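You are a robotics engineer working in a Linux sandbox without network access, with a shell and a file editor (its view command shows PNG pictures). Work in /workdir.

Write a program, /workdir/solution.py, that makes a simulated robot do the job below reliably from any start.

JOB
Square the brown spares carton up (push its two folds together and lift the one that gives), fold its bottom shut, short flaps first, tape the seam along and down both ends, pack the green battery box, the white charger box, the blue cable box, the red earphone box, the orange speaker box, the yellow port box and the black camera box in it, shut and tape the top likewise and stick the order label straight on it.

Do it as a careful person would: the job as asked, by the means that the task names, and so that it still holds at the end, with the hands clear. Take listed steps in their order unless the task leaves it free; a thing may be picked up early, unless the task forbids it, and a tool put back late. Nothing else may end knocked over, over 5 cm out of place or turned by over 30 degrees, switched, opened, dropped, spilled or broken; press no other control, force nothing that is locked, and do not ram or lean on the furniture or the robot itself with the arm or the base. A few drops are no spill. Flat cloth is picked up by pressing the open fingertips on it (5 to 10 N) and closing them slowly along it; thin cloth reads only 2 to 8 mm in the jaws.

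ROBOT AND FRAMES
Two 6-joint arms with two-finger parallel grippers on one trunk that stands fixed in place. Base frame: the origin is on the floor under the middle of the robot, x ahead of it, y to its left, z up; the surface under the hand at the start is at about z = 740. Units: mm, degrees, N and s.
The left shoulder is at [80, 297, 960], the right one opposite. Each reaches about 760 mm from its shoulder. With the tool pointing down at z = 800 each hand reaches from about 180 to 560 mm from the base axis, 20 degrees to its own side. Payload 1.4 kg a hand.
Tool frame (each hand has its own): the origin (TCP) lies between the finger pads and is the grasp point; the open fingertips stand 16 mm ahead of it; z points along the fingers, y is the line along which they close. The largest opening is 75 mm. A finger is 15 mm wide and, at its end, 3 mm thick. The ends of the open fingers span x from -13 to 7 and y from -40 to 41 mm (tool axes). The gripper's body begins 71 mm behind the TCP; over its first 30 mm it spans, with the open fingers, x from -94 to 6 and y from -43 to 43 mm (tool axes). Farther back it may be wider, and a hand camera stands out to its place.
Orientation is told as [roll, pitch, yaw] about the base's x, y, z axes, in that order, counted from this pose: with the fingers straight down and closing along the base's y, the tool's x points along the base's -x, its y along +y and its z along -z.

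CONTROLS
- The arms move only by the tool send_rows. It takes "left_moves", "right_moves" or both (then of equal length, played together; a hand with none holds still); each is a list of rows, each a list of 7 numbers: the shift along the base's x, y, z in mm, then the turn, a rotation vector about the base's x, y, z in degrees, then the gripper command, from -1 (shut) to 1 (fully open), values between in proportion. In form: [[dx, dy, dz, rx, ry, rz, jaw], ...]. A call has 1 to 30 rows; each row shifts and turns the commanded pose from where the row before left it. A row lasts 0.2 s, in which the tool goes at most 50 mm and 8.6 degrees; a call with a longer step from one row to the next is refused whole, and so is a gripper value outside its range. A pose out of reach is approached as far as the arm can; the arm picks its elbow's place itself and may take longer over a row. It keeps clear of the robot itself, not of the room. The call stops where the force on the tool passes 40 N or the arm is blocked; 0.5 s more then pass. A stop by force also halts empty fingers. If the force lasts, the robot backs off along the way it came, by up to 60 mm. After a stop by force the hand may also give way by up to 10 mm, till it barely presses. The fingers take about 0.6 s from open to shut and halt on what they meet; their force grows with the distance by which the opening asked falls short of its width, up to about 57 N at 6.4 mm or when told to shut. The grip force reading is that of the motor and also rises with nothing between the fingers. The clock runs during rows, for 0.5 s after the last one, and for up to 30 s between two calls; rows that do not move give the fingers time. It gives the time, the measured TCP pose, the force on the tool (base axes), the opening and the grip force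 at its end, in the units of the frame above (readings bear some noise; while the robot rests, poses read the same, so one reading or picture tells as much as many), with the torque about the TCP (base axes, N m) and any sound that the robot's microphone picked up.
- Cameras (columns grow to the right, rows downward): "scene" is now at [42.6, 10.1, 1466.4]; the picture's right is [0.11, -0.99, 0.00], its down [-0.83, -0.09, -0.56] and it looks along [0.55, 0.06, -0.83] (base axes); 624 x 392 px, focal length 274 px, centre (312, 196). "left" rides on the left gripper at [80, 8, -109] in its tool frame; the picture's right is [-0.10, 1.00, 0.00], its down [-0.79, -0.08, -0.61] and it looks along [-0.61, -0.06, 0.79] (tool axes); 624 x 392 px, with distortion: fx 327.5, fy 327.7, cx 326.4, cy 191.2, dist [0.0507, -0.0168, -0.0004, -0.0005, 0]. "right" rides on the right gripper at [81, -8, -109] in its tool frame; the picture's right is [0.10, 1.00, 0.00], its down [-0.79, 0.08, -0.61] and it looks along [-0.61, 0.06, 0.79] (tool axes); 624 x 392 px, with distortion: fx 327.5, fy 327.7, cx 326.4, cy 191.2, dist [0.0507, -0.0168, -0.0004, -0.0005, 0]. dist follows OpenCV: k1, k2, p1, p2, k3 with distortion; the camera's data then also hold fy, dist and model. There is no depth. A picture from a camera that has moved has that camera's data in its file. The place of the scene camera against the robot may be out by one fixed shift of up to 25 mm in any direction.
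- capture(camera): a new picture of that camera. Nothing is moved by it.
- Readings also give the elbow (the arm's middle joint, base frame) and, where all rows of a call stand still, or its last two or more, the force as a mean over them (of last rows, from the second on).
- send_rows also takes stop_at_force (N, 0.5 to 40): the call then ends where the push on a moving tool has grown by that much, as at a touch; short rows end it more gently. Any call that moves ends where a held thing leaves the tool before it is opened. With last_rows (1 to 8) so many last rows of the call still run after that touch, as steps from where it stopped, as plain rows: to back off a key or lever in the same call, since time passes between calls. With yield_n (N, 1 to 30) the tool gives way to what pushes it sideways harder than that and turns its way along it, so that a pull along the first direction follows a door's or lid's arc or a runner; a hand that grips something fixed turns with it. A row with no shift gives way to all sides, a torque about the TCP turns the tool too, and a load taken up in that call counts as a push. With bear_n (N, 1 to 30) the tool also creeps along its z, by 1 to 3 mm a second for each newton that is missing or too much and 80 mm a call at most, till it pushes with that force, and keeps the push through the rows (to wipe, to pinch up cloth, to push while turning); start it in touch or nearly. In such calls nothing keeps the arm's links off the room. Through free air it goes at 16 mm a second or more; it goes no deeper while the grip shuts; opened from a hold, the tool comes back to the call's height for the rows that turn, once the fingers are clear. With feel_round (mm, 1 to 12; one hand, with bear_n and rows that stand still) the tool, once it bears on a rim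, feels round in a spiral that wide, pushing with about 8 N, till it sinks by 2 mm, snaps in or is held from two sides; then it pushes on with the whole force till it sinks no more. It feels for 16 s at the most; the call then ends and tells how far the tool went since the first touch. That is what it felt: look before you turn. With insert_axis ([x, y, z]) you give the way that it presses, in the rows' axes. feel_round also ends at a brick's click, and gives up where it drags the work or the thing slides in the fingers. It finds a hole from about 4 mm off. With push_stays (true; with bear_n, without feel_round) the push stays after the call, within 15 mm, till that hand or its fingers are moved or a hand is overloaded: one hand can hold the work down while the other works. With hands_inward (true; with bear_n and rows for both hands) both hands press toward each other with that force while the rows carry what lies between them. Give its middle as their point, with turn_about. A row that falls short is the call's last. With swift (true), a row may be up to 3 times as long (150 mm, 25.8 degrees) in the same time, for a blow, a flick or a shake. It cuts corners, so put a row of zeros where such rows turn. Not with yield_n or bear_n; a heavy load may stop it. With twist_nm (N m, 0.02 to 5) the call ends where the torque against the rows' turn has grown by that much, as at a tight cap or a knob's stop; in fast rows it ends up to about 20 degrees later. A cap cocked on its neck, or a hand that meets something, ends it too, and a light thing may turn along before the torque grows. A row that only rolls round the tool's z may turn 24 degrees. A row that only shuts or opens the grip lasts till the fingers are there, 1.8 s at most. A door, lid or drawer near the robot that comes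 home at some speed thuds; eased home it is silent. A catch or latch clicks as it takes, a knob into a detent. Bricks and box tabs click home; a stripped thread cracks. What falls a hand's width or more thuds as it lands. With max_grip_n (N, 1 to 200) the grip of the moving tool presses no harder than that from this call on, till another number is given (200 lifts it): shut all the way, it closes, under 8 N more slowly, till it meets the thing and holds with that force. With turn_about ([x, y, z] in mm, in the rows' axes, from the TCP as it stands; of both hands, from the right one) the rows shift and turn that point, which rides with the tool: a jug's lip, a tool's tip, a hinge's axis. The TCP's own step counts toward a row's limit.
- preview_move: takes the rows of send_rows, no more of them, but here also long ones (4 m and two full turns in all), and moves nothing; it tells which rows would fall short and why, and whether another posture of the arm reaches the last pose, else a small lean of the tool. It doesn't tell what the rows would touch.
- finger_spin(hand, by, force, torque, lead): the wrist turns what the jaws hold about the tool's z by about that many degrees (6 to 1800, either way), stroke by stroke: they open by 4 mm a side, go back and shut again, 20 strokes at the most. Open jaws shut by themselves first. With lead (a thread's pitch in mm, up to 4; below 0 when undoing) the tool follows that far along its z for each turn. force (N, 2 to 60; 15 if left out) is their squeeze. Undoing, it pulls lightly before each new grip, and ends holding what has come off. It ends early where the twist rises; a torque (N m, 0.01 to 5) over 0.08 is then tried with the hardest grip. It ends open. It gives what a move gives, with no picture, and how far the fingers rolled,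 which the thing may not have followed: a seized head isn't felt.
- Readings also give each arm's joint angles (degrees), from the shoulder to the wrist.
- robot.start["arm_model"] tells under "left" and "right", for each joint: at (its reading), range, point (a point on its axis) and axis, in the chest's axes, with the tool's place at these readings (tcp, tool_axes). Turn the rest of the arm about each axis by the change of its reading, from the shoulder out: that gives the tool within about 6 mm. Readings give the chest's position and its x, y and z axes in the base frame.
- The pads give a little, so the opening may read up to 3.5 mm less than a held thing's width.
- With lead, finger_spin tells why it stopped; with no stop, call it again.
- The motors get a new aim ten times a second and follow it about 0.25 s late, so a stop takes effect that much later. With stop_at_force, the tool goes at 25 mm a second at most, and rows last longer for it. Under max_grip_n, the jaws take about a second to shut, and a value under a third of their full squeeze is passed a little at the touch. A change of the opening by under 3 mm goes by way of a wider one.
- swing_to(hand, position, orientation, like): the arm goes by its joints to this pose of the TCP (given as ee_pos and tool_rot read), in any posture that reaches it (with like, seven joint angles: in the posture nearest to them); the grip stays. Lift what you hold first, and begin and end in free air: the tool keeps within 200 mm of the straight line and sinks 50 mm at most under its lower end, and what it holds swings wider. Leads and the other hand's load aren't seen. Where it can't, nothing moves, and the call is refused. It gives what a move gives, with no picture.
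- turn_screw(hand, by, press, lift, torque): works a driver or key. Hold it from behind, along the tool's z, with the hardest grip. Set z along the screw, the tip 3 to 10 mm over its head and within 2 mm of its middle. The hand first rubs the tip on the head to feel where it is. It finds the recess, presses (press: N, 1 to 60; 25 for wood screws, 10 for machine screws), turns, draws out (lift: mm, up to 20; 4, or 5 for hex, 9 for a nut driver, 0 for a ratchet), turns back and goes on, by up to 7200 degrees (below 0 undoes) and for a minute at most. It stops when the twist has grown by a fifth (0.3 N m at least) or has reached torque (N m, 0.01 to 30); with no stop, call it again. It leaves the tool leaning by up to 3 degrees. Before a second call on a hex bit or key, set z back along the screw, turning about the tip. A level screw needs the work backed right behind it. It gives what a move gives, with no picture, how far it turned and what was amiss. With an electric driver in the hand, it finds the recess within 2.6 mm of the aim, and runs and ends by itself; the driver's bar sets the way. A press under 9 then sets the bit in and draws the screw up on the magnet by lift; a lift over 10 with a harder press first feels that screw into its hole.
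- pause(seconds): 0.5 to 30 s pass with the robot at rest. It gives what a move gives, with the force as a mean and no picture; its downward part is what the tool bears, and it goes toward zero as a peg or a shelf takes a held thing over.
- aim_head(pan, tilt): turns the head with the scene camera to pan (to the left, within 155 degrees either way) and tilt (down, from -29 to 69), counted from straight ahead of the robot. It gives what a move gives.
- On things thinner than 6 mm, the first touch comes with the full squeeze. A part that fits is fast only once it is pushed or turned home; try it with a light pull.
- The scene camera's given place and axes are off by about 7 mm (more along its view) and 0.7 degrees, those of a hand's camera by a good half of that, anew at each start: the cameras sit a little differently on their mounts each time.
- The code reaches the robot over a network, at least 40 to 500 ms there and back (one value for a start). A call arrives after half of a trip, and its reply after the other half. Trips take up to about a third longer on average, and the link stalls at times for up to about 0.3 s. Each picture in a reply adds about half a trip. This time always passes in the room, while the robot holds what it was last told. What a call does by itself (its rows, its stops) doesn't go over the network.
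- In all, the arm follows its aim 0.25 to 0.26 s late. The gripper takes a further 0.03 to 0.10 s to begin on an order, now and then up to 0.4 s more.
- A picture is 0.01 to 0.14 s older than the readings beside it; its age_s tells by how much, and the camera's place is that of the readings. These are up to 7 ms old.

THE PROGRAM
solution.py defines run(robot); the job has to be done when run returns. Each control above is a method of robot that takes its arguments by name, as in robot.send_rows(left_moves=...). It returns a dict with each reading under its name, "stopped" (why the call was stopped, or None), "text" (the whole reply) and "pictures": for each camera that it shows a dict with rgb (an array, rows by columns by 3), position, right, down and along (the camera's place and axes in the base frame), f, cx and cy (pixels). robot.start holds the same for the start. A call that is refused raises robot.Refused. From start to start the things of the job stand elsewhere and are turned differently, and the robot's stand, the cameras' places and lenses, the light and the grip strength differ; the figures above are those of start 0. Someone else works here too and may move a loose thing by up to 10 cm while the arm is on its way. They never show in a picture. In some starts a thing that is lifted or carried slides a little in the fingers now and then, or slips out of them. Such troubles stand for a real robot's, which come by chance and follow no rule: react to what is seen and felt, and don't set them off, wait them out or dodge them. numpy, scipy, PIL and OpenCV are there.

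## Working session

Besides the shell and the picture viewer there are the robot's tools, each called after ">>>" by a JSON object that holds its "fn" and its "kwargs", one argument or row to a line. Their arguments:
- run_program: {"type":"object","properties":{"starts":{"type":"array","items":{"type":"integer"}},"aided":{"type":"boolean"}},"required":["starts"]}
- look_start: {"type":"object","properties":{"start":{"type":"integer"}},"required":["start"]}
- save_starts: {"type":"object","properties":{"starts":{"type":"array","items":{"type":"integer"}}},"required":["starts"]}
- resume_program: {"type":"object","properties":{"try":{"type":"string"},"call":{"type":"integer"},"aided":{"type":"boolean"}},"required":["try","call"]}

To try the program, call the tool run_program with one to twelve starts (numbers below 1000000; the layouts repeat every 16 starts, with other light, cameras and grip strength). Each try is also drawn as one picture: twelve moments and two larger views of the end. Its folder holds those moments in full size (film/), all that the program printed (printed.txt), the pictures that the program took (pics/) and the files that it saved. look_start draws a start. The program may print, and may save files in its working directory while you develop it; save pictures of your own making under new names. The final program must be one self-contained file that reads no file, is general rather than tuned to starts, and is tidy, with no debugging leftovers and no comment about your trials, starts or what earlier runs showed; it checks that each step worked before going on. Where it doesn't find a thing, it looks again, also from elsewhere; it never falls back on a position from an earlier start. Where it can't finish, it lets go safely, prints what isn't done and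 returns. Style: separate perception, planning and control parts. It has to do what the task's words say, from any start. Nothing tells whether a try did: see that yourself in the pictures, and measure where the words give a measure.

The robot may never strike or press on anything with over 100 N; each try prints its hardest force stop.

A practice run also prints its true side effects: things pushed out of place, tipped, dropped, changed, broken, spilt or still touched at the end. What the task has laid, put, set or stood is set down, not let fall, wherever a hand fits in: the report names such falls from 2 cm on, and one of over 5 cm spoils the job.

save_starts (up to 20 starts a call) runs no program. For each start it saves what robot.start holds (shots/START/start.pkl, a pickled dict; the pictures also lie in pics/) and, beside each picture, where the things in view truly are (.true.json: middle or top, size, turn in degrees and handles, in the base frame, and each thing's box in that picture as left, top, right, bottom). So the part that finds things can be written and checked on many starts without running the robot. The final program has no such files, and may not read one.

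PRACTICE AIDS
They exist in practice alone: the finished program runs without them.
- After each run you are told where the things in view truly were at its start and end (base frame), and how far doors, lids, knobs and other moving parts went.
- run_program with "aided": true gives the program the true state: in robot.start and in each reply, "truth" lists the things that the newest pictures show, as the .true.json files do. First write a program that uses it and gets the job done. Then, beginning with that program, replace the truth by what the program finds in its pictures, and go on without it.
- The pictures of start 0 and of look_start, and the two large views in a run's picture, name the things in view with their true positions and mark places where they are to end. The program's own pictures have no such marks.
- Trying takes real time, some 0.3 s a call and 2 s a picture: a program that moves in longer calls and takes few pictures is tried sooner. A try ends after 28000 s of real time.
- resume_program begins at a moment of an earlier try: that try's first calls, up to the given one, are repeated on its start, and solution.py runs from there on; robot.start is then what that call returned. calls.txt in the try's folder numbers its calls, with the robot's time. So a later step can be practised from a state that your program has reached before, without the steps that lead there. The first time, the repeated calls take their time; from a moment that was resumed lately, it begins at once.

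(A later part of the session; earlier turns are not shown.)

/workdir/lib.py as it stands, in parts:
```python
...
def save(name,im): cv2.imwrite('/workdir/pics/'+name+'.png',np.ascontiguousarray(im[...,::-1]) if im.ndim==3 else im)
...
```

```bash
cd /workdir; python3 mont.py 102_342:261,270,293,296,300,304,327,351,367,370,374,382,408,423,438,440; sed -n '386,404p' runs/102_start342/calls.txt | tr '\n' ';'; grep -n "def check_carton" -A16 p/i_job.py; grep -n "def put(" -A32 p/i_job.py; grep -n "def lowering" -A20 p/f_moves.py; grep -n "def see_carton" -A28 p/i_job.py; sed -n '355,393p' p/i_job.py
```

```text
386 791.3 s send_rows;387 793.4 s send_rows;388 796.0 s send_rows;389 797.8 s send_rows;390 798.0 s capture;391 798.9 s send_rows;392 800.8 s send_rows;393 802.6 s send_rows;394 804.9 s send_rows;395 805.7 s swing_to;396 807.4 s send_rows;397 808.6 s send_rows;398 810.2 s send_rows;399 811.3 s send_rows;400 813.4 s send_rows;401 814.8 s send_rows;402 816.0 s send_rows;403 822.1 s send_rows;404 823.0 s swing_to;196:    def check_carton(self):
197-        """Make sure that the carton is still where it was last seen."""
198-        if has_moved(self.look("scene"), self.world.carton):
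199-            raise Failed("the carton has moved")
200-
201-    # ---- taking and putting
202-
203-    def grip(self, hand, way, widths, force):
204-        """Go down a way and grip a thing of one of the widths at its end."""
205-        self.rig.move(speed=70, rest=2, **{hand: way[:-1]})
206-        trace("over", hand)
207-        self.arms[hand].trim()
208-        self.rig.move(speed=25, rest=1, **{hand: way[-1]})
209-        if self.arms[hand].miss[2] > 13 or np.abs(np.subtract(widths, self.rig.jaws(hand, 0.0, force))).min() > 6:
210-            self.world.fumbles.append(way[-1].pose)
211-            self.rig.jaws(hand, way[-1].jaw)
212-            raise Failed(f"the {hand} hand has missed its grasp")
221:    def put(self, hand, way, out=None):
222-        """Carry what is held to the start of a way, set it down at its end, and come out open, or back the same way."""
223-        arm, shut = self.arms[hand], [aim.opened(0) for aim in way]
224-        self.travel(**{hand: shut[0]})
225-        self.rig.move(speed=100, **{hand: shut[1:-1]})
226-        for aside in ((0, 0, 0), (0, 12, 0), (0, -12, 0), (-10, 0, 0), (10, 0, 0), (0, 0, 0)):
227-            if self.lower(hand, shut[-2].shifted(aside), shut[-1].shifted(aside)):
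228-                break
229-        else:
230-            self.rig.move(speed=40, **{hand: arm.aim.shifted(UP * (arm.miss[2] - 4))})
231-        trace("put", aside, hand)
232-        arm.load = Load()
233-        if arm.width < 10:
234-            raise Failed(f"the {hand} hand has lost what it held")
235-        self.rig.move(rest=3, **{hand: [arm.aim, arm.aim, arm.aim.opened(way[-1].jaw)]})
236-        out = out or way[-2::-1]
237-        self.rig.move(speed=40, **{hand: out[0].shifted(aside)})
238-        self.rig.move(speed=100, **{hand: out[1:]})
239-
240-    def lower(self, hand, over, down):
241-        """Lower what is held.  Returns whether it gets down, and does not come to rest on something else."""
242-        arm = self.arms[hand]
243-        self.rig.move(speed=60, rest=2, **{hand: [over, down.shifted(UP * 8)]})
244-        trace("lowered", hand)
245-        if arm.miss[2] < 13:
246-            arm.trim()
247-        self.rig.move(speed=25, **{hand: down})
248-        return arm.miss[2] < 13
249-
250-    def take_box(self, name, plan):
251-        """Take up a box as plan(box) tells.  Returns that plan, or None if there is none."""
252-        for _ in range(5):
253-            planned = self.box(name)
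210:def lowering(first, last, box, grasp, lid):
211-    """The way of a held box into the open carton: down the middle, and then over to its place.
212-
213-    The hand leans toward the robot, by the first angle over the flaps and by the last one at the place.
214-    """
215-    along, across, high = lid.inv()(box.pose.p)
216-    over = Carton.FLAP + 20 + box.size[2] / 2 - high
217-    way = []
218-    for inward, up, lean in ((1, over, first), (1, 0.6 * over, 0.65 * first), (0.7, 50, max(last, 0.3 * first)), (0, 36, last), (0, 0, last)):
219-        shift = lid.R @ (-0.14 * along * inward, (0.5 * lean - 0.8 * across) * inward, up + box.size[1] / 2 * sin(lean))
220-        way.append(Aim(Pose(box.pose.p + shift, from_rotvec(lid.R[:, 0] * lean) @ box.pose.R) @ grasp, box_width(box, grasp) + 8))
221-    return way
222-
223-
224-def sliding(R, point, force=0.0, high=0.0):
225-    """The lower fingertip on top of a thing, to draw it over the table."""
226-    return touch(point + UP * (2.5 + high), R, -UP * force, 6, -np.sign(R[2, 1]))
227-
228-
229-def slide_points(box, place):
230-    """Where a fingertip begins and ends as it draws a box to a place: behind the middle, or the box would tip over."""
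181:    def see_carton(self, *guesses):
182-        """Find the carton, which is much like one of the guesses.  Returns the pictures."""
183-        cameras, guesses = self.look_from_rest(), list(guesses or [self.world.carton])
184-        wider = [Carton(guess.straight().pose.moved(0, 0, turn), corner, guess.flaps).on_table() for guess in guesses
185-                 for turn in (0, 45, -45, 90) for corner in (guess.corner, 50, 65, 118)[:4 if guess.flaps.max() < 60 else 1]]
186-        wider += [self.world.propped(guess.straight(), lean) for guess in guesses[:1] if guess.stands for lean in range(20, 59, 6)]
187-        for first, tried, reach in ((0, guesses, 120), (0, wider, 200), (1, wider, 200), (2, wider, 200)):
188-            carton = find_carton(cameras[first:] + cameras[:first], tried, reach)
189-            if carton is not None:
190-                self.world.carton = carton
191-                if carton.lean > 5:
192-                    raise Failed("the carton leans on the robot")
193-                return cameras
194-        raise Failed("the carton is not to be seen as it should be")
195-
196-    def check_carton(self):
197-        """Make sure that the carton is still where it was last seen."""
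198-        if has_moved(self.look("scene"), self.world.carton):
199-            raise Failed("the carton has moved")
200-
201-    # ---- taking and putting
202-
203-    def grip(self, hand, way, widths, force):
204-        """Go down a way and grip a thing of one of the widths at its end."""
205-        self.rig.move(speed=70, rest=2, **{hand: way[:-1]})
206-        trace("over", hand)
207-        self.arms[hand].trim()
208-        self.rig.move(speed=25, rest=1, **{hand: way[-1]})
209-        if self.arms[hand].miss[2] > 13 or np.abs(np.subtract(widths, self.rig.jaws(hand, 0.0, force))).min() > 6:
    def run(self):
        """Take the steps in their order.  If one cannot be done, all that is still done is to put the gun back."""
        undone = []
        for index, (name, step) in enumerate(self.steps()):
            if trace("step", self, index, name): continue
            if undone and step != self.put_gun_back:
                undone.append(name)
                continue
            try:
                self.attempt(step)
            except Exception as trouble:
                print(f"Stopped at step {index + 1}, as {trouble}.")
                undone.append(name)
        print(f"Not done: {'; '.join(undone)}." if undone else "The order is packed, taped and labelled.")

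    def attempt(self, step):
        """Try a step until it works.  Whatever goes wrong, the hands let go safely and come to rest."""
        for done in range(self.TRIES):
            try:
                if done and self.work is not None:
                    self.take_stock()
                return step()
            except Exception as trouble:
                trace("failed", trouble)
                print(f"Drawing back, as {trouble}.")
                self.withdraw()
                if done + 1 == self.TRIES:
                    raise

    def take_stock(self):
        """See where the carton and the gun have got to.  Long flaps that are not taped spring up, and a short one may stand between them."""
        if self.world.carton.lean > 5:
            self.turn_over()
        carton = self.world.carton
        short, long = carton.flaps[carton.upper].reshape(2, 2)
        flaps = [(90, 90, 25, 25), (90, 90, 52, 52)] + ([(0, 90, 0, 0), (90, 0, 0, 0)] if long.max() < 15 and carton.askew else [])
        self.see_carton(carton, *[carton.folded(*angles) for angles in flaps if carton.stands and short.min() > 60])
        self.seek_gun()
```

View /workdir/pics/mont.png

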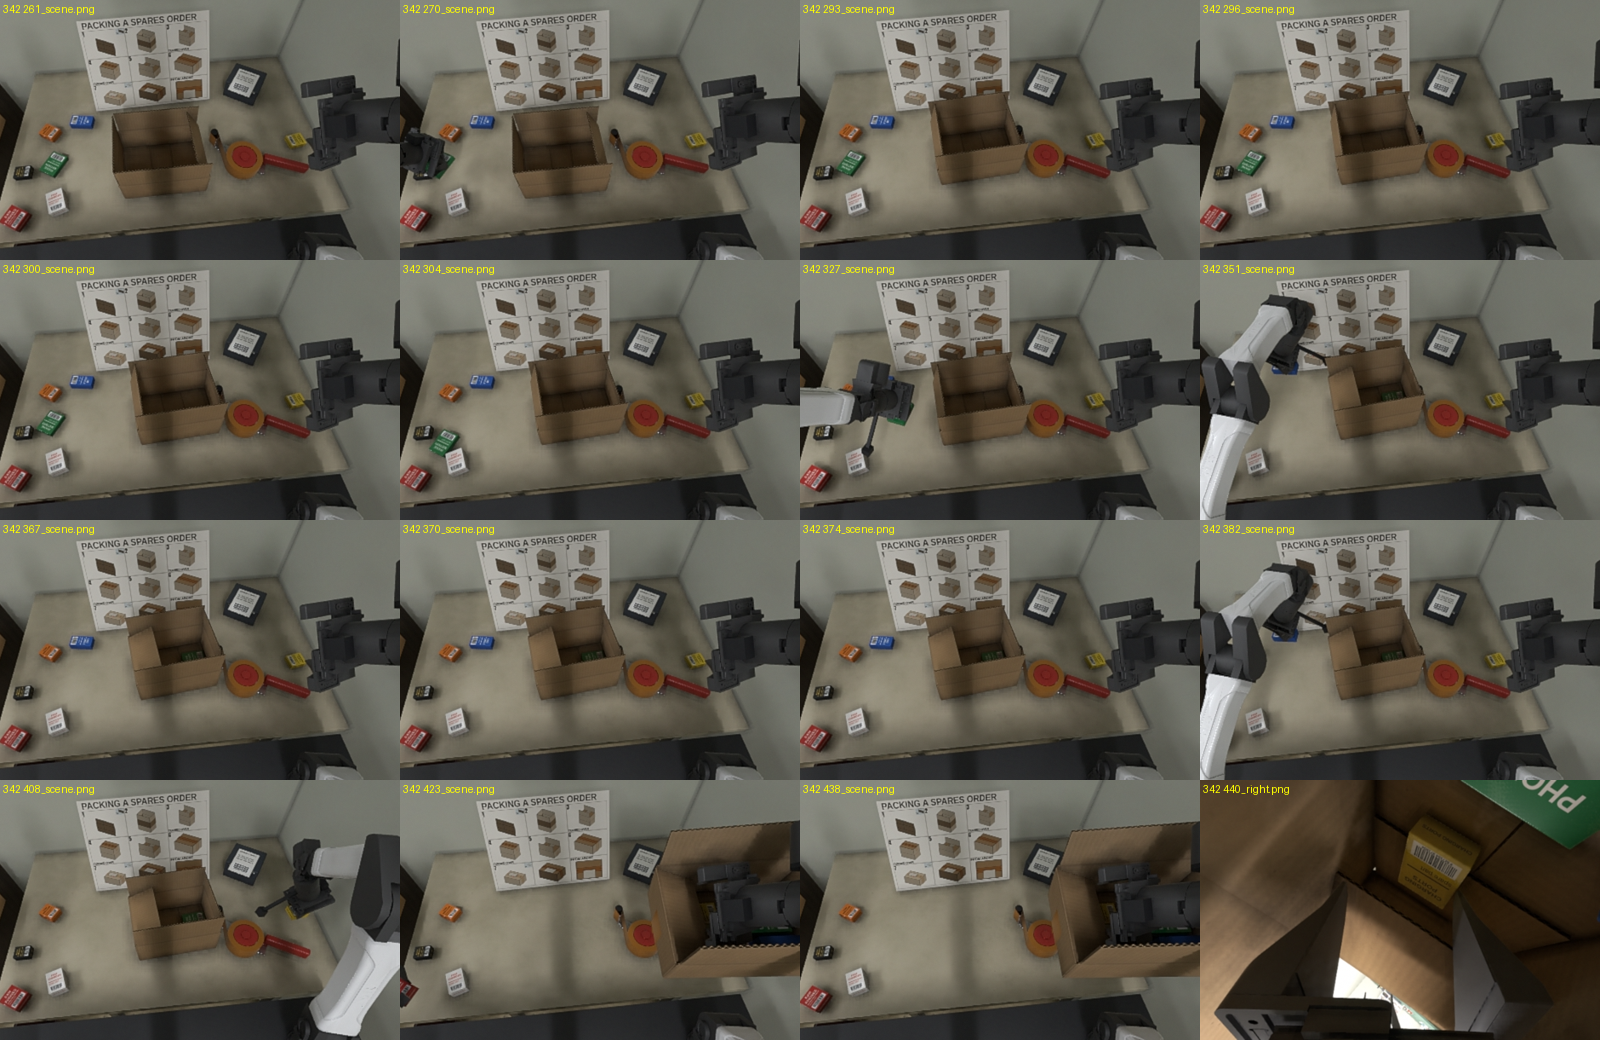

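```bash
cd /workdir; python3 mont.py 102_339:303,327,341,359,380,414,428,446,457,483,505,531,557,578,603,612; grep -n "def draw(" -A48 p/i_job.py; grep -n "def open_carton" -A10 p/g_plan.py; grep -n "STOWAGE = " -A3 p/g_plan.py; grep -n "def withdraw" -A45 p/i_job.py
```

```text
602:    def draw(self, place, slack=1.0):
603-        """Bring the carton's middle to a place and its seam along that place's x: by a long flap if they stand up, or else by its walls."""
604-        for _ in range(4):
605-            carton = self.world.carton
606-            goal = Pose((*place.p[:2], carton.lid.p[2]), place.R)
607-            far, turn = carton.lid.gap(goal)
608-            if far < 22 * slack and turn < 7 * slack:
609-                return
610-            if carton.flaps[carton.upper][2:].max() < 15:
611-                self.lead_by_flaps(self.planner.drawing(goal))
612-            else:
613-                frames = swivelling(carton.across, goal.p, goal.yaw + 90)
614-                self.carry(frames, self.planner.pinches(frames, TO_SWIVEL))
615-            self.world.carton = carton.at(goal @ carton.lid.inv() @ carton.pose)
616-            self.see_carton(self.world.carton, carton)
617-        raise Failed("the carton does not come to its place")
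618-
619-    def lead_by_flaps(self, ways):
620-        """Grip a flap at the start of each hand's way and, if the jaws have caught it, lead it to the way's end."""
621-        def at(index, jaw, high=0.0):
622-            return {hand: way[index].opened(jaw).shifted(UP * high) for hand, way in ways.items()}
623-        self.travel(3, **{"right": resting("right"), **at(0, 50, 45)})
624-        self.rig.move(speed=80, **at(0, 50))
625-        self.rig.move(rest=3, grip=self.FULL_GRIP, **at(0, 0))
626-        caught = min(self.arms[hand].width for hand in ways) > 0.7
627-        if caught:
628-            self.rig.move(speed=60, turn=20, rest=1, **ways)
629-        trace("flap", *ways)
630-        self.rig.move(rest=3, **at(-1 if caught else 0, 50))
631-        self.rig.move(**at(-1 if caught else 0, 50, 50))
632-
633-    # ---- shutting and taping an end
634-
635-    def fold_short(self):
636-        """Fold the short flaps in, well past shut, and hold them there so that they come to rest shut."""
637-        if self.world.carton.pose.R[2, 2] > 0:
638-            self.draw(self.planner.open_carton().lid, slack=2.0)
639-        else:
640-            self.draw(level(*self.work.p, -90), slack=3.2)
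641-        lid = self.world.carton.lid
642-        folds = self.planner.short_folds(lid)
643-
644-        def ways(states):
645-            return {hand: [fold(lid, *state) for state in states] for hand, fold in folds.items()}
646-        self.travel(2, **{hand: way[0] for hand, way in ways(SHORT_FOLD).items()})
647-        self.check_carton()
648-        self.rig.move(speed=65, **ways(SHORT_FOLD))
649-        trace("overbent", *HANDS)
650-        self.rig.pause(12)
195:    def open_carton(self):
196-        """The carton as it is to stand for packing: near the table's edge, where the hands reach down into it."""
197-        x = max(370, self.world.table.p[0] - World.TABLE_SIZE[0] / 2 + 95)
198-        return Carton(level(x, -20, TABLE + Carton.LID, 90), flaps=(0, 0, 0, 0, 90, 90, 90, 90))
199-
200-    @staticmethod
201-    def lids(work):
202-        """The carton's upper end at the place of work: upright, and standing on its top flaps."""
203-        return [work.shifted(UP * (2 * Carton.LID + flaps)) for flaps in (0, Carton.FLAP)]
204-
205-    def squaring(self, ground, ignored=()):
39:    STOWAGE = {"green": (END, 30), "blue": (END, -31), "yellow": (END, 30), "red": (0, 34), "white": (0, -28), "black": (0, 34), "orange": (0, -28)}
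40-    ROUTE_ROOM = 25.0
41-
42-    def __init__(self, world, arms):
39:    def withdraw(self):
40-        """Come to rest from wherever a step broke off."""
41-        hands = sorted(HANDS, key=lambda hand: len(self.arms[hand].load.blocks))
42-        for order in (hands, hands[::-1], hands):
43-            try:
44-                return self.draw_back(order)
45-            except Failed as trouble:
46-                print(f"While drawing back, {trouble}.")
47-        raise Failed("the hands cannot be drawn back")
48-
49-    def draw_back(self, hands):
50-        """Ease off, get clear, lay down what is held where it came from, and rest."""
51-        for hand, arm in self.arms.items():
52-            if arm.load.blocks and arm.width < 5:
53-                arm.load = Load()
54-            if not arm.load.blocks and arm.aim.jaw < arm.width - 1:
55-                self.rig.jaws(hand, min(arm.width + 12, OPEN))
56-        with contextlib.suppress(Failed):
57-            self.rig.move(**{hand: Aim(arm.pose, arm.aim.jaw) for hand, arm in self.arms.items()})
58-        for hand in hands:
59-            arm, other = self.arms[hand], self.arms[OTHER[hand]]
60-            self.rig.move(speed=80, **{hand: self.planner.retreat(hand, arm.wanted, arm.aim.jaw, other.balls(other.wanted, other.width))})
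61-        for hand in sorted(hands, key=lambda hand: len(self.arms[hand].load.blocks)):
62-            if hand in self.rig.adrift:
63-                self.rig.anchor(hand)
64-            if self.arms[hand].load.blocks:
65-                self.put(hand, self.taken_from[hand])
66-            self.travel(3, **{hand: resting(hand)})
67-            self.rig.anchor(hand)
68-
69-    # ---- looking
70-
71-    def look(self, name):
72-        picture = self.rig.picture(name)
73-        if name in self.arms:
74-            arm = self.arms[name]
75-            camera = HandShot(picture, name, arm.mount, arm.lead, arm.width)
76-            camera.pose = camera.place(arm.errors)
77-        else:
78-            camera = Camera(picture)
79-            camera.pose = camera.pose @ self.scene_slip
80-        camera.tint = self.tints.get(name, camera.tint)
81-        return camera.without([part for hand, arm in self.arms.items() if hand != name for part in arm.kin.parts(arm.angles, arm.width)], 7)
82-
83-    def look_from_rest(self):
84-        self.rest()
```

View /workdir/pics/mont.png

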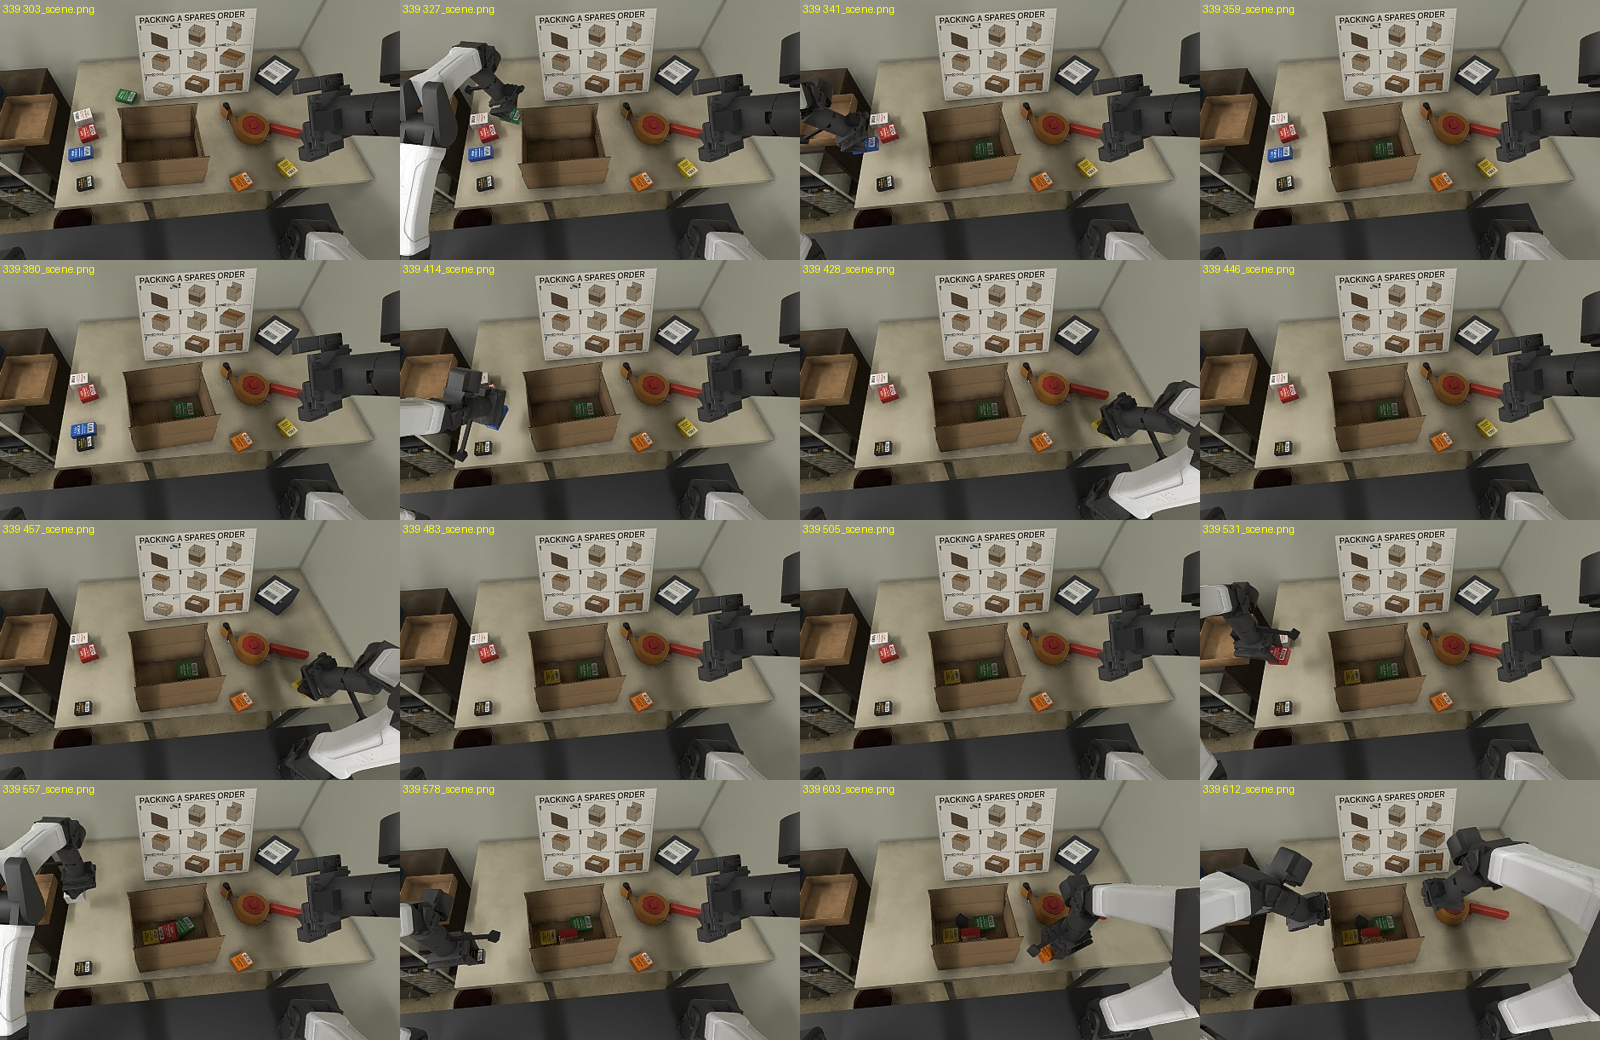

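```bash
cd /workdir; cat raw.py; sed -n '232,256p' runs/102_start342/calls.txt | tr '\n' ';'; echo; sed -n '228,262p' runs/102_start341/calls.txt | tr '\n' ';'; echo; grep -l "left hand): the arm was blocked" runs/*/printed.txt | tr '\n' ' '; grep -c "carton has moved" runs/{098,099,100,102}_*/printed.txt 2>/dev/null | grep -v ':0' | tr '\n' ' '; grep -n "def drawing" -A28 p/g_plan.py; grep -n "def has_moved" -A16 p/e_find.py
```

```text
from plib import *
import json
from PIL import Image
def rawcam(path,tint=None):
    j=json.load(open(path+'.json')); j['rgb']=np.array(Image.open(path+'.png').convert('RGB')); c=Camera(j)
    c.tint=table_tint(c) if tint is None else tint
    return c
def flat(c,P,z,sc=3):
    X,Y=np.meshgrid(np.arange(-180,190,1/sc),np.arange(90,-100,-1/sc))
    im=np.ascontiguousarray(sample(c.rgb,c.project(P(np.dstack([X,Y,0*X+z])))).astype(np.uint8))
    for x in range(-150,190,50): cv2.line(im,((x+180)*sc,0),((x+180)*sc,999),(0,200,200),1); cv2.putText(im,str(x),((x+180)*sc,12),0,.4,(255,255,0),1)
    for y in range(-50,90,50): cv2.line(im,(0,(90-y)*sc),(2000,(90-y)*sc),(0,200,200),1); cv2.putText(im,str(y),(0,(90-y)*sc),0,.4,(255,255,0),1)
    return im
232 497.7 s capture;233 497.9 s capture;234 498.1 s capture;235 502.1 s send_rows;236 502.3 s capture;237 504.6 s send_rows;238 506.5 s send_rows;239 508.9 s send_rows;240 510.6 s send_rows;241 510.7 s capture;242 515.4 s send_rows;243 518.3 s send_rows;244 519.9 s send_rows;245 520.8 s send_rows;246 522.7 s send_rows;247 525.9 s send_rows;248 526.8 s swing_to;249 529.0 s send_rows;250 529.9 s swing_to;251 530.7 s swing_to;252 535.2 s send_rows;253 536.5 s send_rows;254 538.1 s send_rows;255 539.1 s send_rows;256 541.2 s send_rows;
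228 480.8 s send_rows;229 480.9 s capture;230 481.0 s capture;231 481.1 s capture;232 486.4 s send_rows;233 486.4 s capture;234 489.1 s send_rows;235 492.7 s send_rows;236 494.9 s send_rows;237 495.0 s capture;238 497.5 s send_rows;239 500.1 s send_rows;240 505.4 s send_rows;241 505.4 s capture;242 505.6 s capture;243 505.7 s capture;244 509.9 s send_rows;245 511.1 s send_rows;246 512.9 s send_rows;247 515.7 s send_rows;248 517.3 s send_rows;249 518.5 s send_rows;250 522.3 s send_rows;251 522.4 s capture;252 522.6 s capture;253 522.7 s capture;254 527.4 s send_rows;255 527.5 s capture;256 529.8 s send_rows;257 531.6 s send_rows;258 533.8 s send_rows;259 535.4 s send_rows;260 535.5 s capture;261 540.6 s send_rows;262 543.4 s send_rows;
runs/008_start8/printed.txt runs/047_start29/printed.txt runs/051_start34/printed.txt runs/051_start36/printed.txt runs/052_start34/printed.txt runs/055_start39/printed.txt runs/056_start39/printed.txt runs/057_start39/printed.txt runs/059_start39/printed.txt runs/063_start39/printed.txt runs/064_start59/printed.txt runs/070_start64/printed.txt runs/079_start103/printed.txt runs/079_start107/printed.txt runs/079_start109/printed.txt runs/079_start113/printed.txt runs/083_start203/printed.txt runs/083_start205/printed.txt runs/089_start237/printed.txt runs/095_start285/printed.txt runs/095_start295/printed.txt runs/096_start301/printed.txt runs/102_start333/printed.txt runs/102_start342/printed.txt runs/100_start322/printed.txt:1 runs/100_start325/printed.txt:1 runs/102_start339/printed.txt:2 runs/102_start341/printed.txt:1 runs/102_start342/printed.txt:2 286:    def drawing(self, goal):
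287-        """The left hand's way as it brings the carton's lid to a goal by a long flap."""
288-        aside, lid = (Carton.WIDE + Carton.CARD) / 2, self.world.carton.lid
289-        return {"left": self.flap_way("left", (-aside, aside), [(lid.toward(goal, share), 0) for share in np.linspace(0, 1, 5)])}
290-
291-    def truing(self, goal):
292-        """Both hands' ways as they pull the standing carton square by its short flaps, and to a place."""
293-        carton = self.world.carton
294-        first = carton.across.shifted(UP * (Carton.LID - 5))
295-        states = [(first.toward(level(*goal[:2], first.p[2]), share), carton.slant - share * (carton.slant + math.copysign(4, carton.slant)))
296-                  for share in np.linspace(0, 1, 5)]
297-        return {hand: self.flap_way(hand, [SIDE[hand] * (Carton.LONG + Carton.CARD) / 2], states) for hand in HANDS}
298-
299-    # ---- the gun and the label
300-
301-    def taping_ease(self, lid):
302-        """How well a lid lies for both hands to tape it."""
303-        ease = self.judge(ignored=["carton", "gun", *Box.SIZES], extra=[World.leaflet(self.world.board, deep=100)])
304-        grasp = gun_grasp(20, 180)
305-        return min(self.stroke_ease(lid, grasp, ease), self.steady(lid, grasp, ease)[1])
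306-
307-    def stroke_ease(self, lid, grasp, ease):
308-        """How a stroke over a lid rates.  It is at the near edge that the wrist comes closest to the robot's post."""
309-        arm, rating = self.arms["right"], ease("right", stroke(grasp, lid, TAPE_CORNERS), gun_load(grasp))
310-        at_edge = arm.kin.inverse(stroke(grasp, lid, TAPE_OUT)[-1].pose)
311-        return rating if at_edge is None else min(rating, 0.6 * arm.nominal.off_post(at_edge) - 1)
312-
313-    def steady(self, lid, grasp, ease=None):
314-        """How the left hand steadies a lid, out of the way of the gun and the right arm; and its rating."""
60:def has_moved(camera, carton):
61-    """Whether the carton shows clearly better somewhere else than where it is thought to be."""
62-    seen = like_card(camera)
63-    here, (elsewhere, found) = search_carton(camera, seen, carton, 6, [0])[0], search_carton(camera, seen, carton, 120)
64-    trace("check", here, elsewhere, found)
65-    return elsewhere > here + 0.05 and found.pose.gap(carton.pose)[0] > 15
66-
67-
68-def find_swing(camera, carton, pivot):
69-    """The angle by which the carton, which hangs from a pivot, has swung forward from its pose."""
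70-    evidence = (2 * like_card(camera) - 1) * camera.free
71-
72-    def covered(swing):
73-        return (camera.silhouette(carton.at(Pose(pivot, rot_y(swing)) @ carton.pose.shifted(-pivot)).parts()) * evidence).sum()
74-    return max(range(-20, 71, 5), key=covered)
75-
76-
```

```bash
cd /workdir; cmp solution.py runs/102_start343/solution.py && echo same; grep -nE "trace|truth|open\(|pickle|\.save|imwrite|TODO|start [0-9]|np\.load" solution.py | head; grep -nE "^(import|from|# ====|def run)" solution.py; grep -n "def is_taped" -A22 solution.py; grep -hi "hardest\|force" runs/102_*/printed.txt | head -3
cat > bt.py <<'E'
import glob,os
from PIL import Image, ImageDraw
import numpy as np
tiles=[]
for d in sorted(glob.glob('runs/102_start*')):
    fs=sorted(glob.glob(d+'/pics/*.png')); ns=[int(os.path.basename(f)[:3]) for f in fs]
    i=[k for k in range(1,len(fs)) if ns[k]-ns[k-1]>=33][0]
    sc=[f for f in fs[i:] if 'scene' in f]
    for f in (sc[0],sc[4]):
        t=Image.open(f).convert('RGB').crop((190,80,450,300)).resize((260,220)); ImageDraw.Draw(t).text((3,3),d[-3:]+' '+os.path.basename(f),fill=(255,255,0)); tiles.append(t)
o=Image.new('RGB',(260*6,220*4))
for i,t in enumerate(tiles): o.paste(t,(260*(i%6),220*(i//6)))
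o.save('pics/bottoms.png')
E
timeout 60 python3 bt.py
```

```text
same
126:        trace = np.trace(other.R @ self.R.T)
127:        return np.linalg.norm(other.p - self.p), math.degrees(math.acos(min(1.0, max(-1.0, (trace - 1) / 2))))
6:import contextlib
7:import copy
8:import itertools
9:import math
10:from functools import cached_property, lru_cache, partial
12:import cv2
13:import numpy as np
14:from numpy.lib.stride_tricks import sliding_window_view
15:from scipy.spatial.distance import cdist
16:from scipy.spatial.transform import Rotation
18:# ======================================================================================================
20:# ======================================================================================================
181:# ======================================================================================================
183:# ======================================================================================================
382:# ======================================================================================================
384:# ======================================================================================================
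648:# ======================================================================================================
650:# ======================================================================================================
935:# ======================================================================================================
937:# ======================================================================================================
1257:# ======================================================================================================
1262:# ======================================================================================================
1510:# ======================================================================================================
1512:# ======================================================================================================
2141:# ======================================================================================================
2143:# ======================================================================================================
2341:# ======================================================================================================
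2343:# ======================================================================================================
3240:def run(robot):
3046:    def is_taped(self):
3047-        """Whether the tape shows along the seam and down both ends."""
3048-        cameras, lid = self.see_carton(), self.world.carton.lid
3049-        end = Carton.LONG / 2 + Carton.CARD
3050-        self.go_alone("right", self.planner.view_from("right", lid((end, 0, -25)), 300, lid.R[:, 0], 53))
3051-        lines = ((cameras, (-115, 0, 0), (115, 0, 0)), (cameras[:2], (-end, 0, -8), (-end, 0, -34)),
3052-                 ([self.look("right")], (end, 0, -10), (end, 0, -34)))
3053-        shares = [max(tape_share(camera, lid, *line) for camera in seen_by) for seen_by, *line in lines]
3054-        return min(shares) > 0.84
3055-
3056-    def tape_far_end(self, grasp, lid):
3057-        """Stick the tape to the far wall, against the left hand's hold, and roll it up and over the edge."""
3058-        hold, right, way = self.arms["left"].aim, self.arms["right"], partial(stroke, grasp, lid)
3059-
3060-        def holding(*pushes):
3061-            return [hold.pushing(hold.push + lid.R[:, 0] * push) for push in pushes]
3062-        self.travel(right=way(TAPE_APPROACH)[0])
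3063-        self.rig.move(speed=60, right=way(TAPE_APPROACH))
3064-        self.rig.listen()
3065-        self.rig.move(speed=35, rest=2, right=way(TAPE_STICK), left=holding(0, 1, 2, 3))
3066-        at_wall = right.point
3067-        self.rig.move(speed=35, right=way(TAPE_UP[:1]))
3068-        heard = self.rig.listen()
```

View /workdir/pics/bottoms.png

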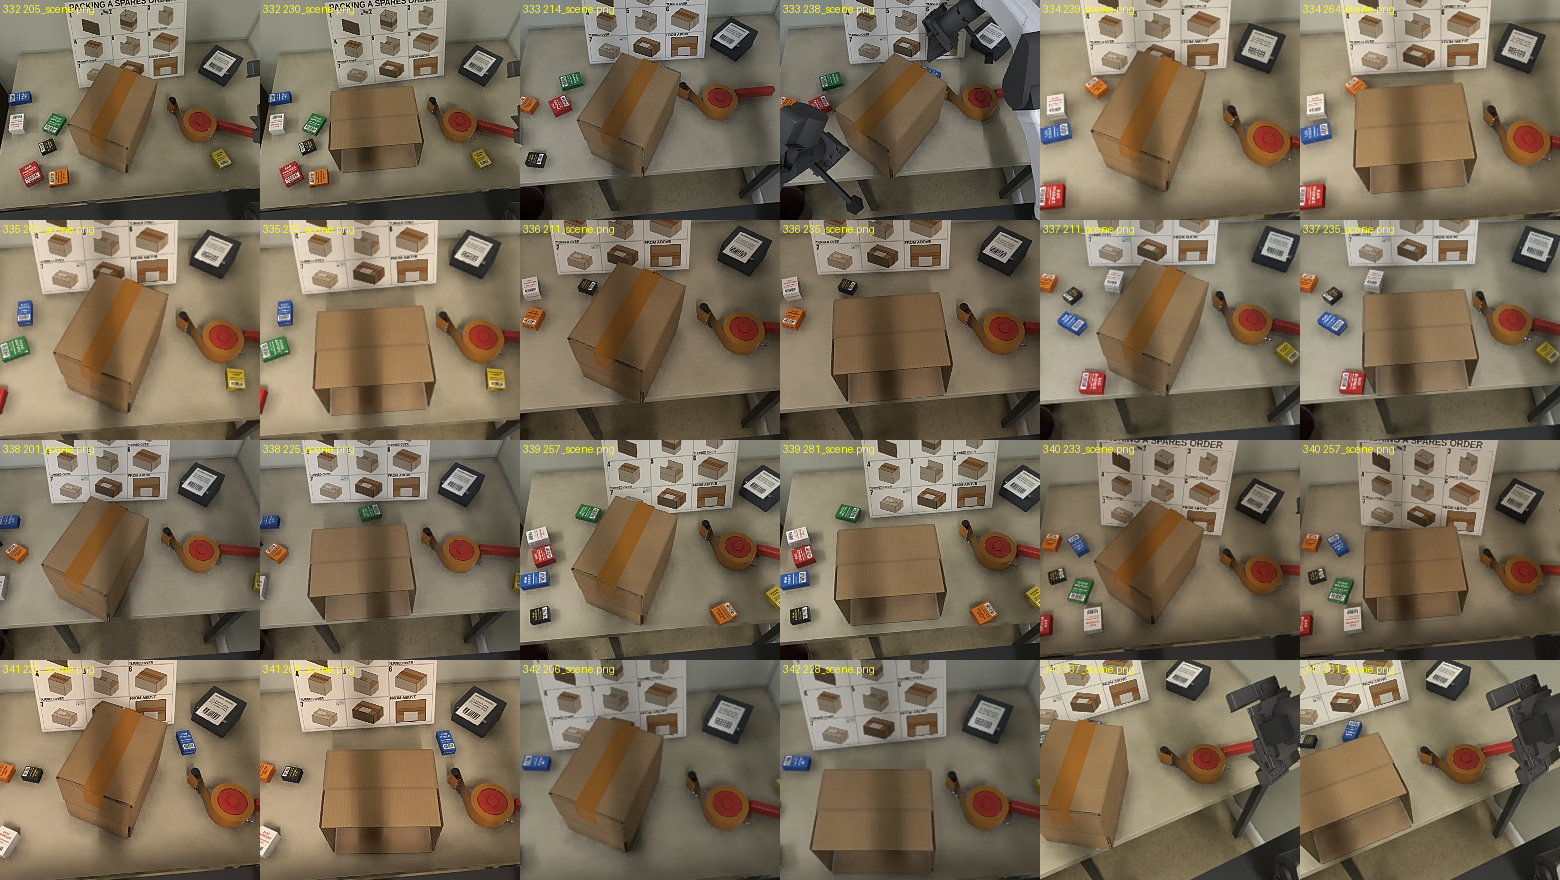

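```bash
cd /workdir; cat > ft.py <<'E'
import glob,os
from PIL import Image, ImageDraw
tiles=[]
for d in sorted(glob.glob('runs/102_start*')):
    fs=sorted(glob.glob(d+'/pics/*.png')); ns=[int(os.path.basename(f)[:3]) for f in fs]
    for i in [k for k in range(1,len(fs)) if ns[k]-ns[k-1]>=33 and 'right' in fs[k-1] and 'scene' in fs[k]]:
        f=[f for f in fs[i:] if 'right' in f][1]
        t=Image.open(f).convert('RGB').crop((130,30,520,330)).resize((260,200)); ImageDraw.Draw(t).text((3,3),d[-3:]+' '+os.path.basename(f),fill=(255,255,0)); tiles.append(t)
o=Image.new('RGB',(260*6,200*((len(tiles)+5)//6)))
for i,t in enumerate(tiles): o.paste(t,(260*(i%6),200*(i//6)))
o.save('pics/farends.png'); print(len(tiles))
E
timeout 60 python3 ft.py; cmp solution.py final_v7.py && echo same
```

```text
23
same
```

View /workdir/pics/farends.png

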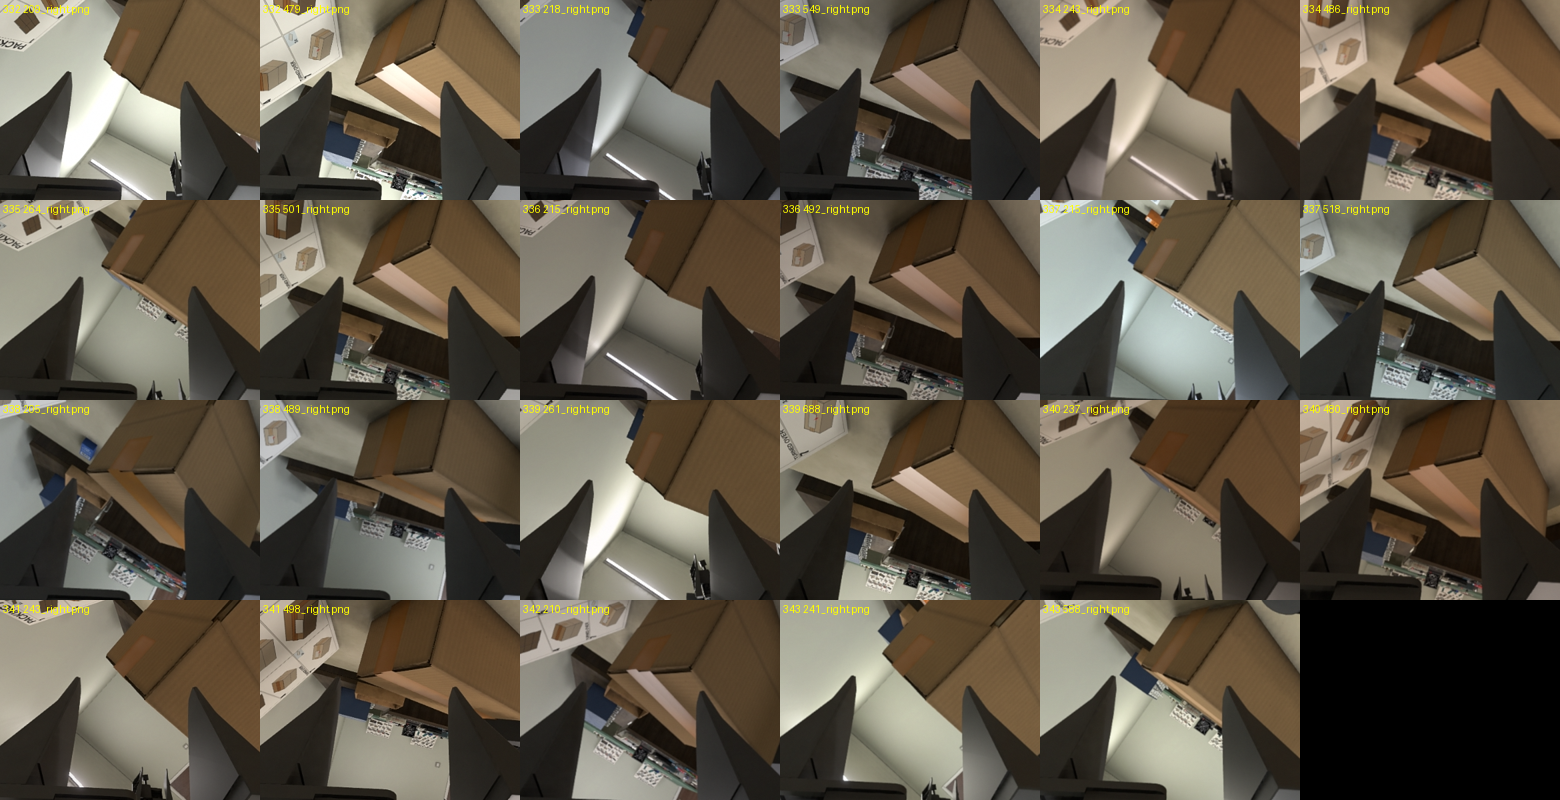

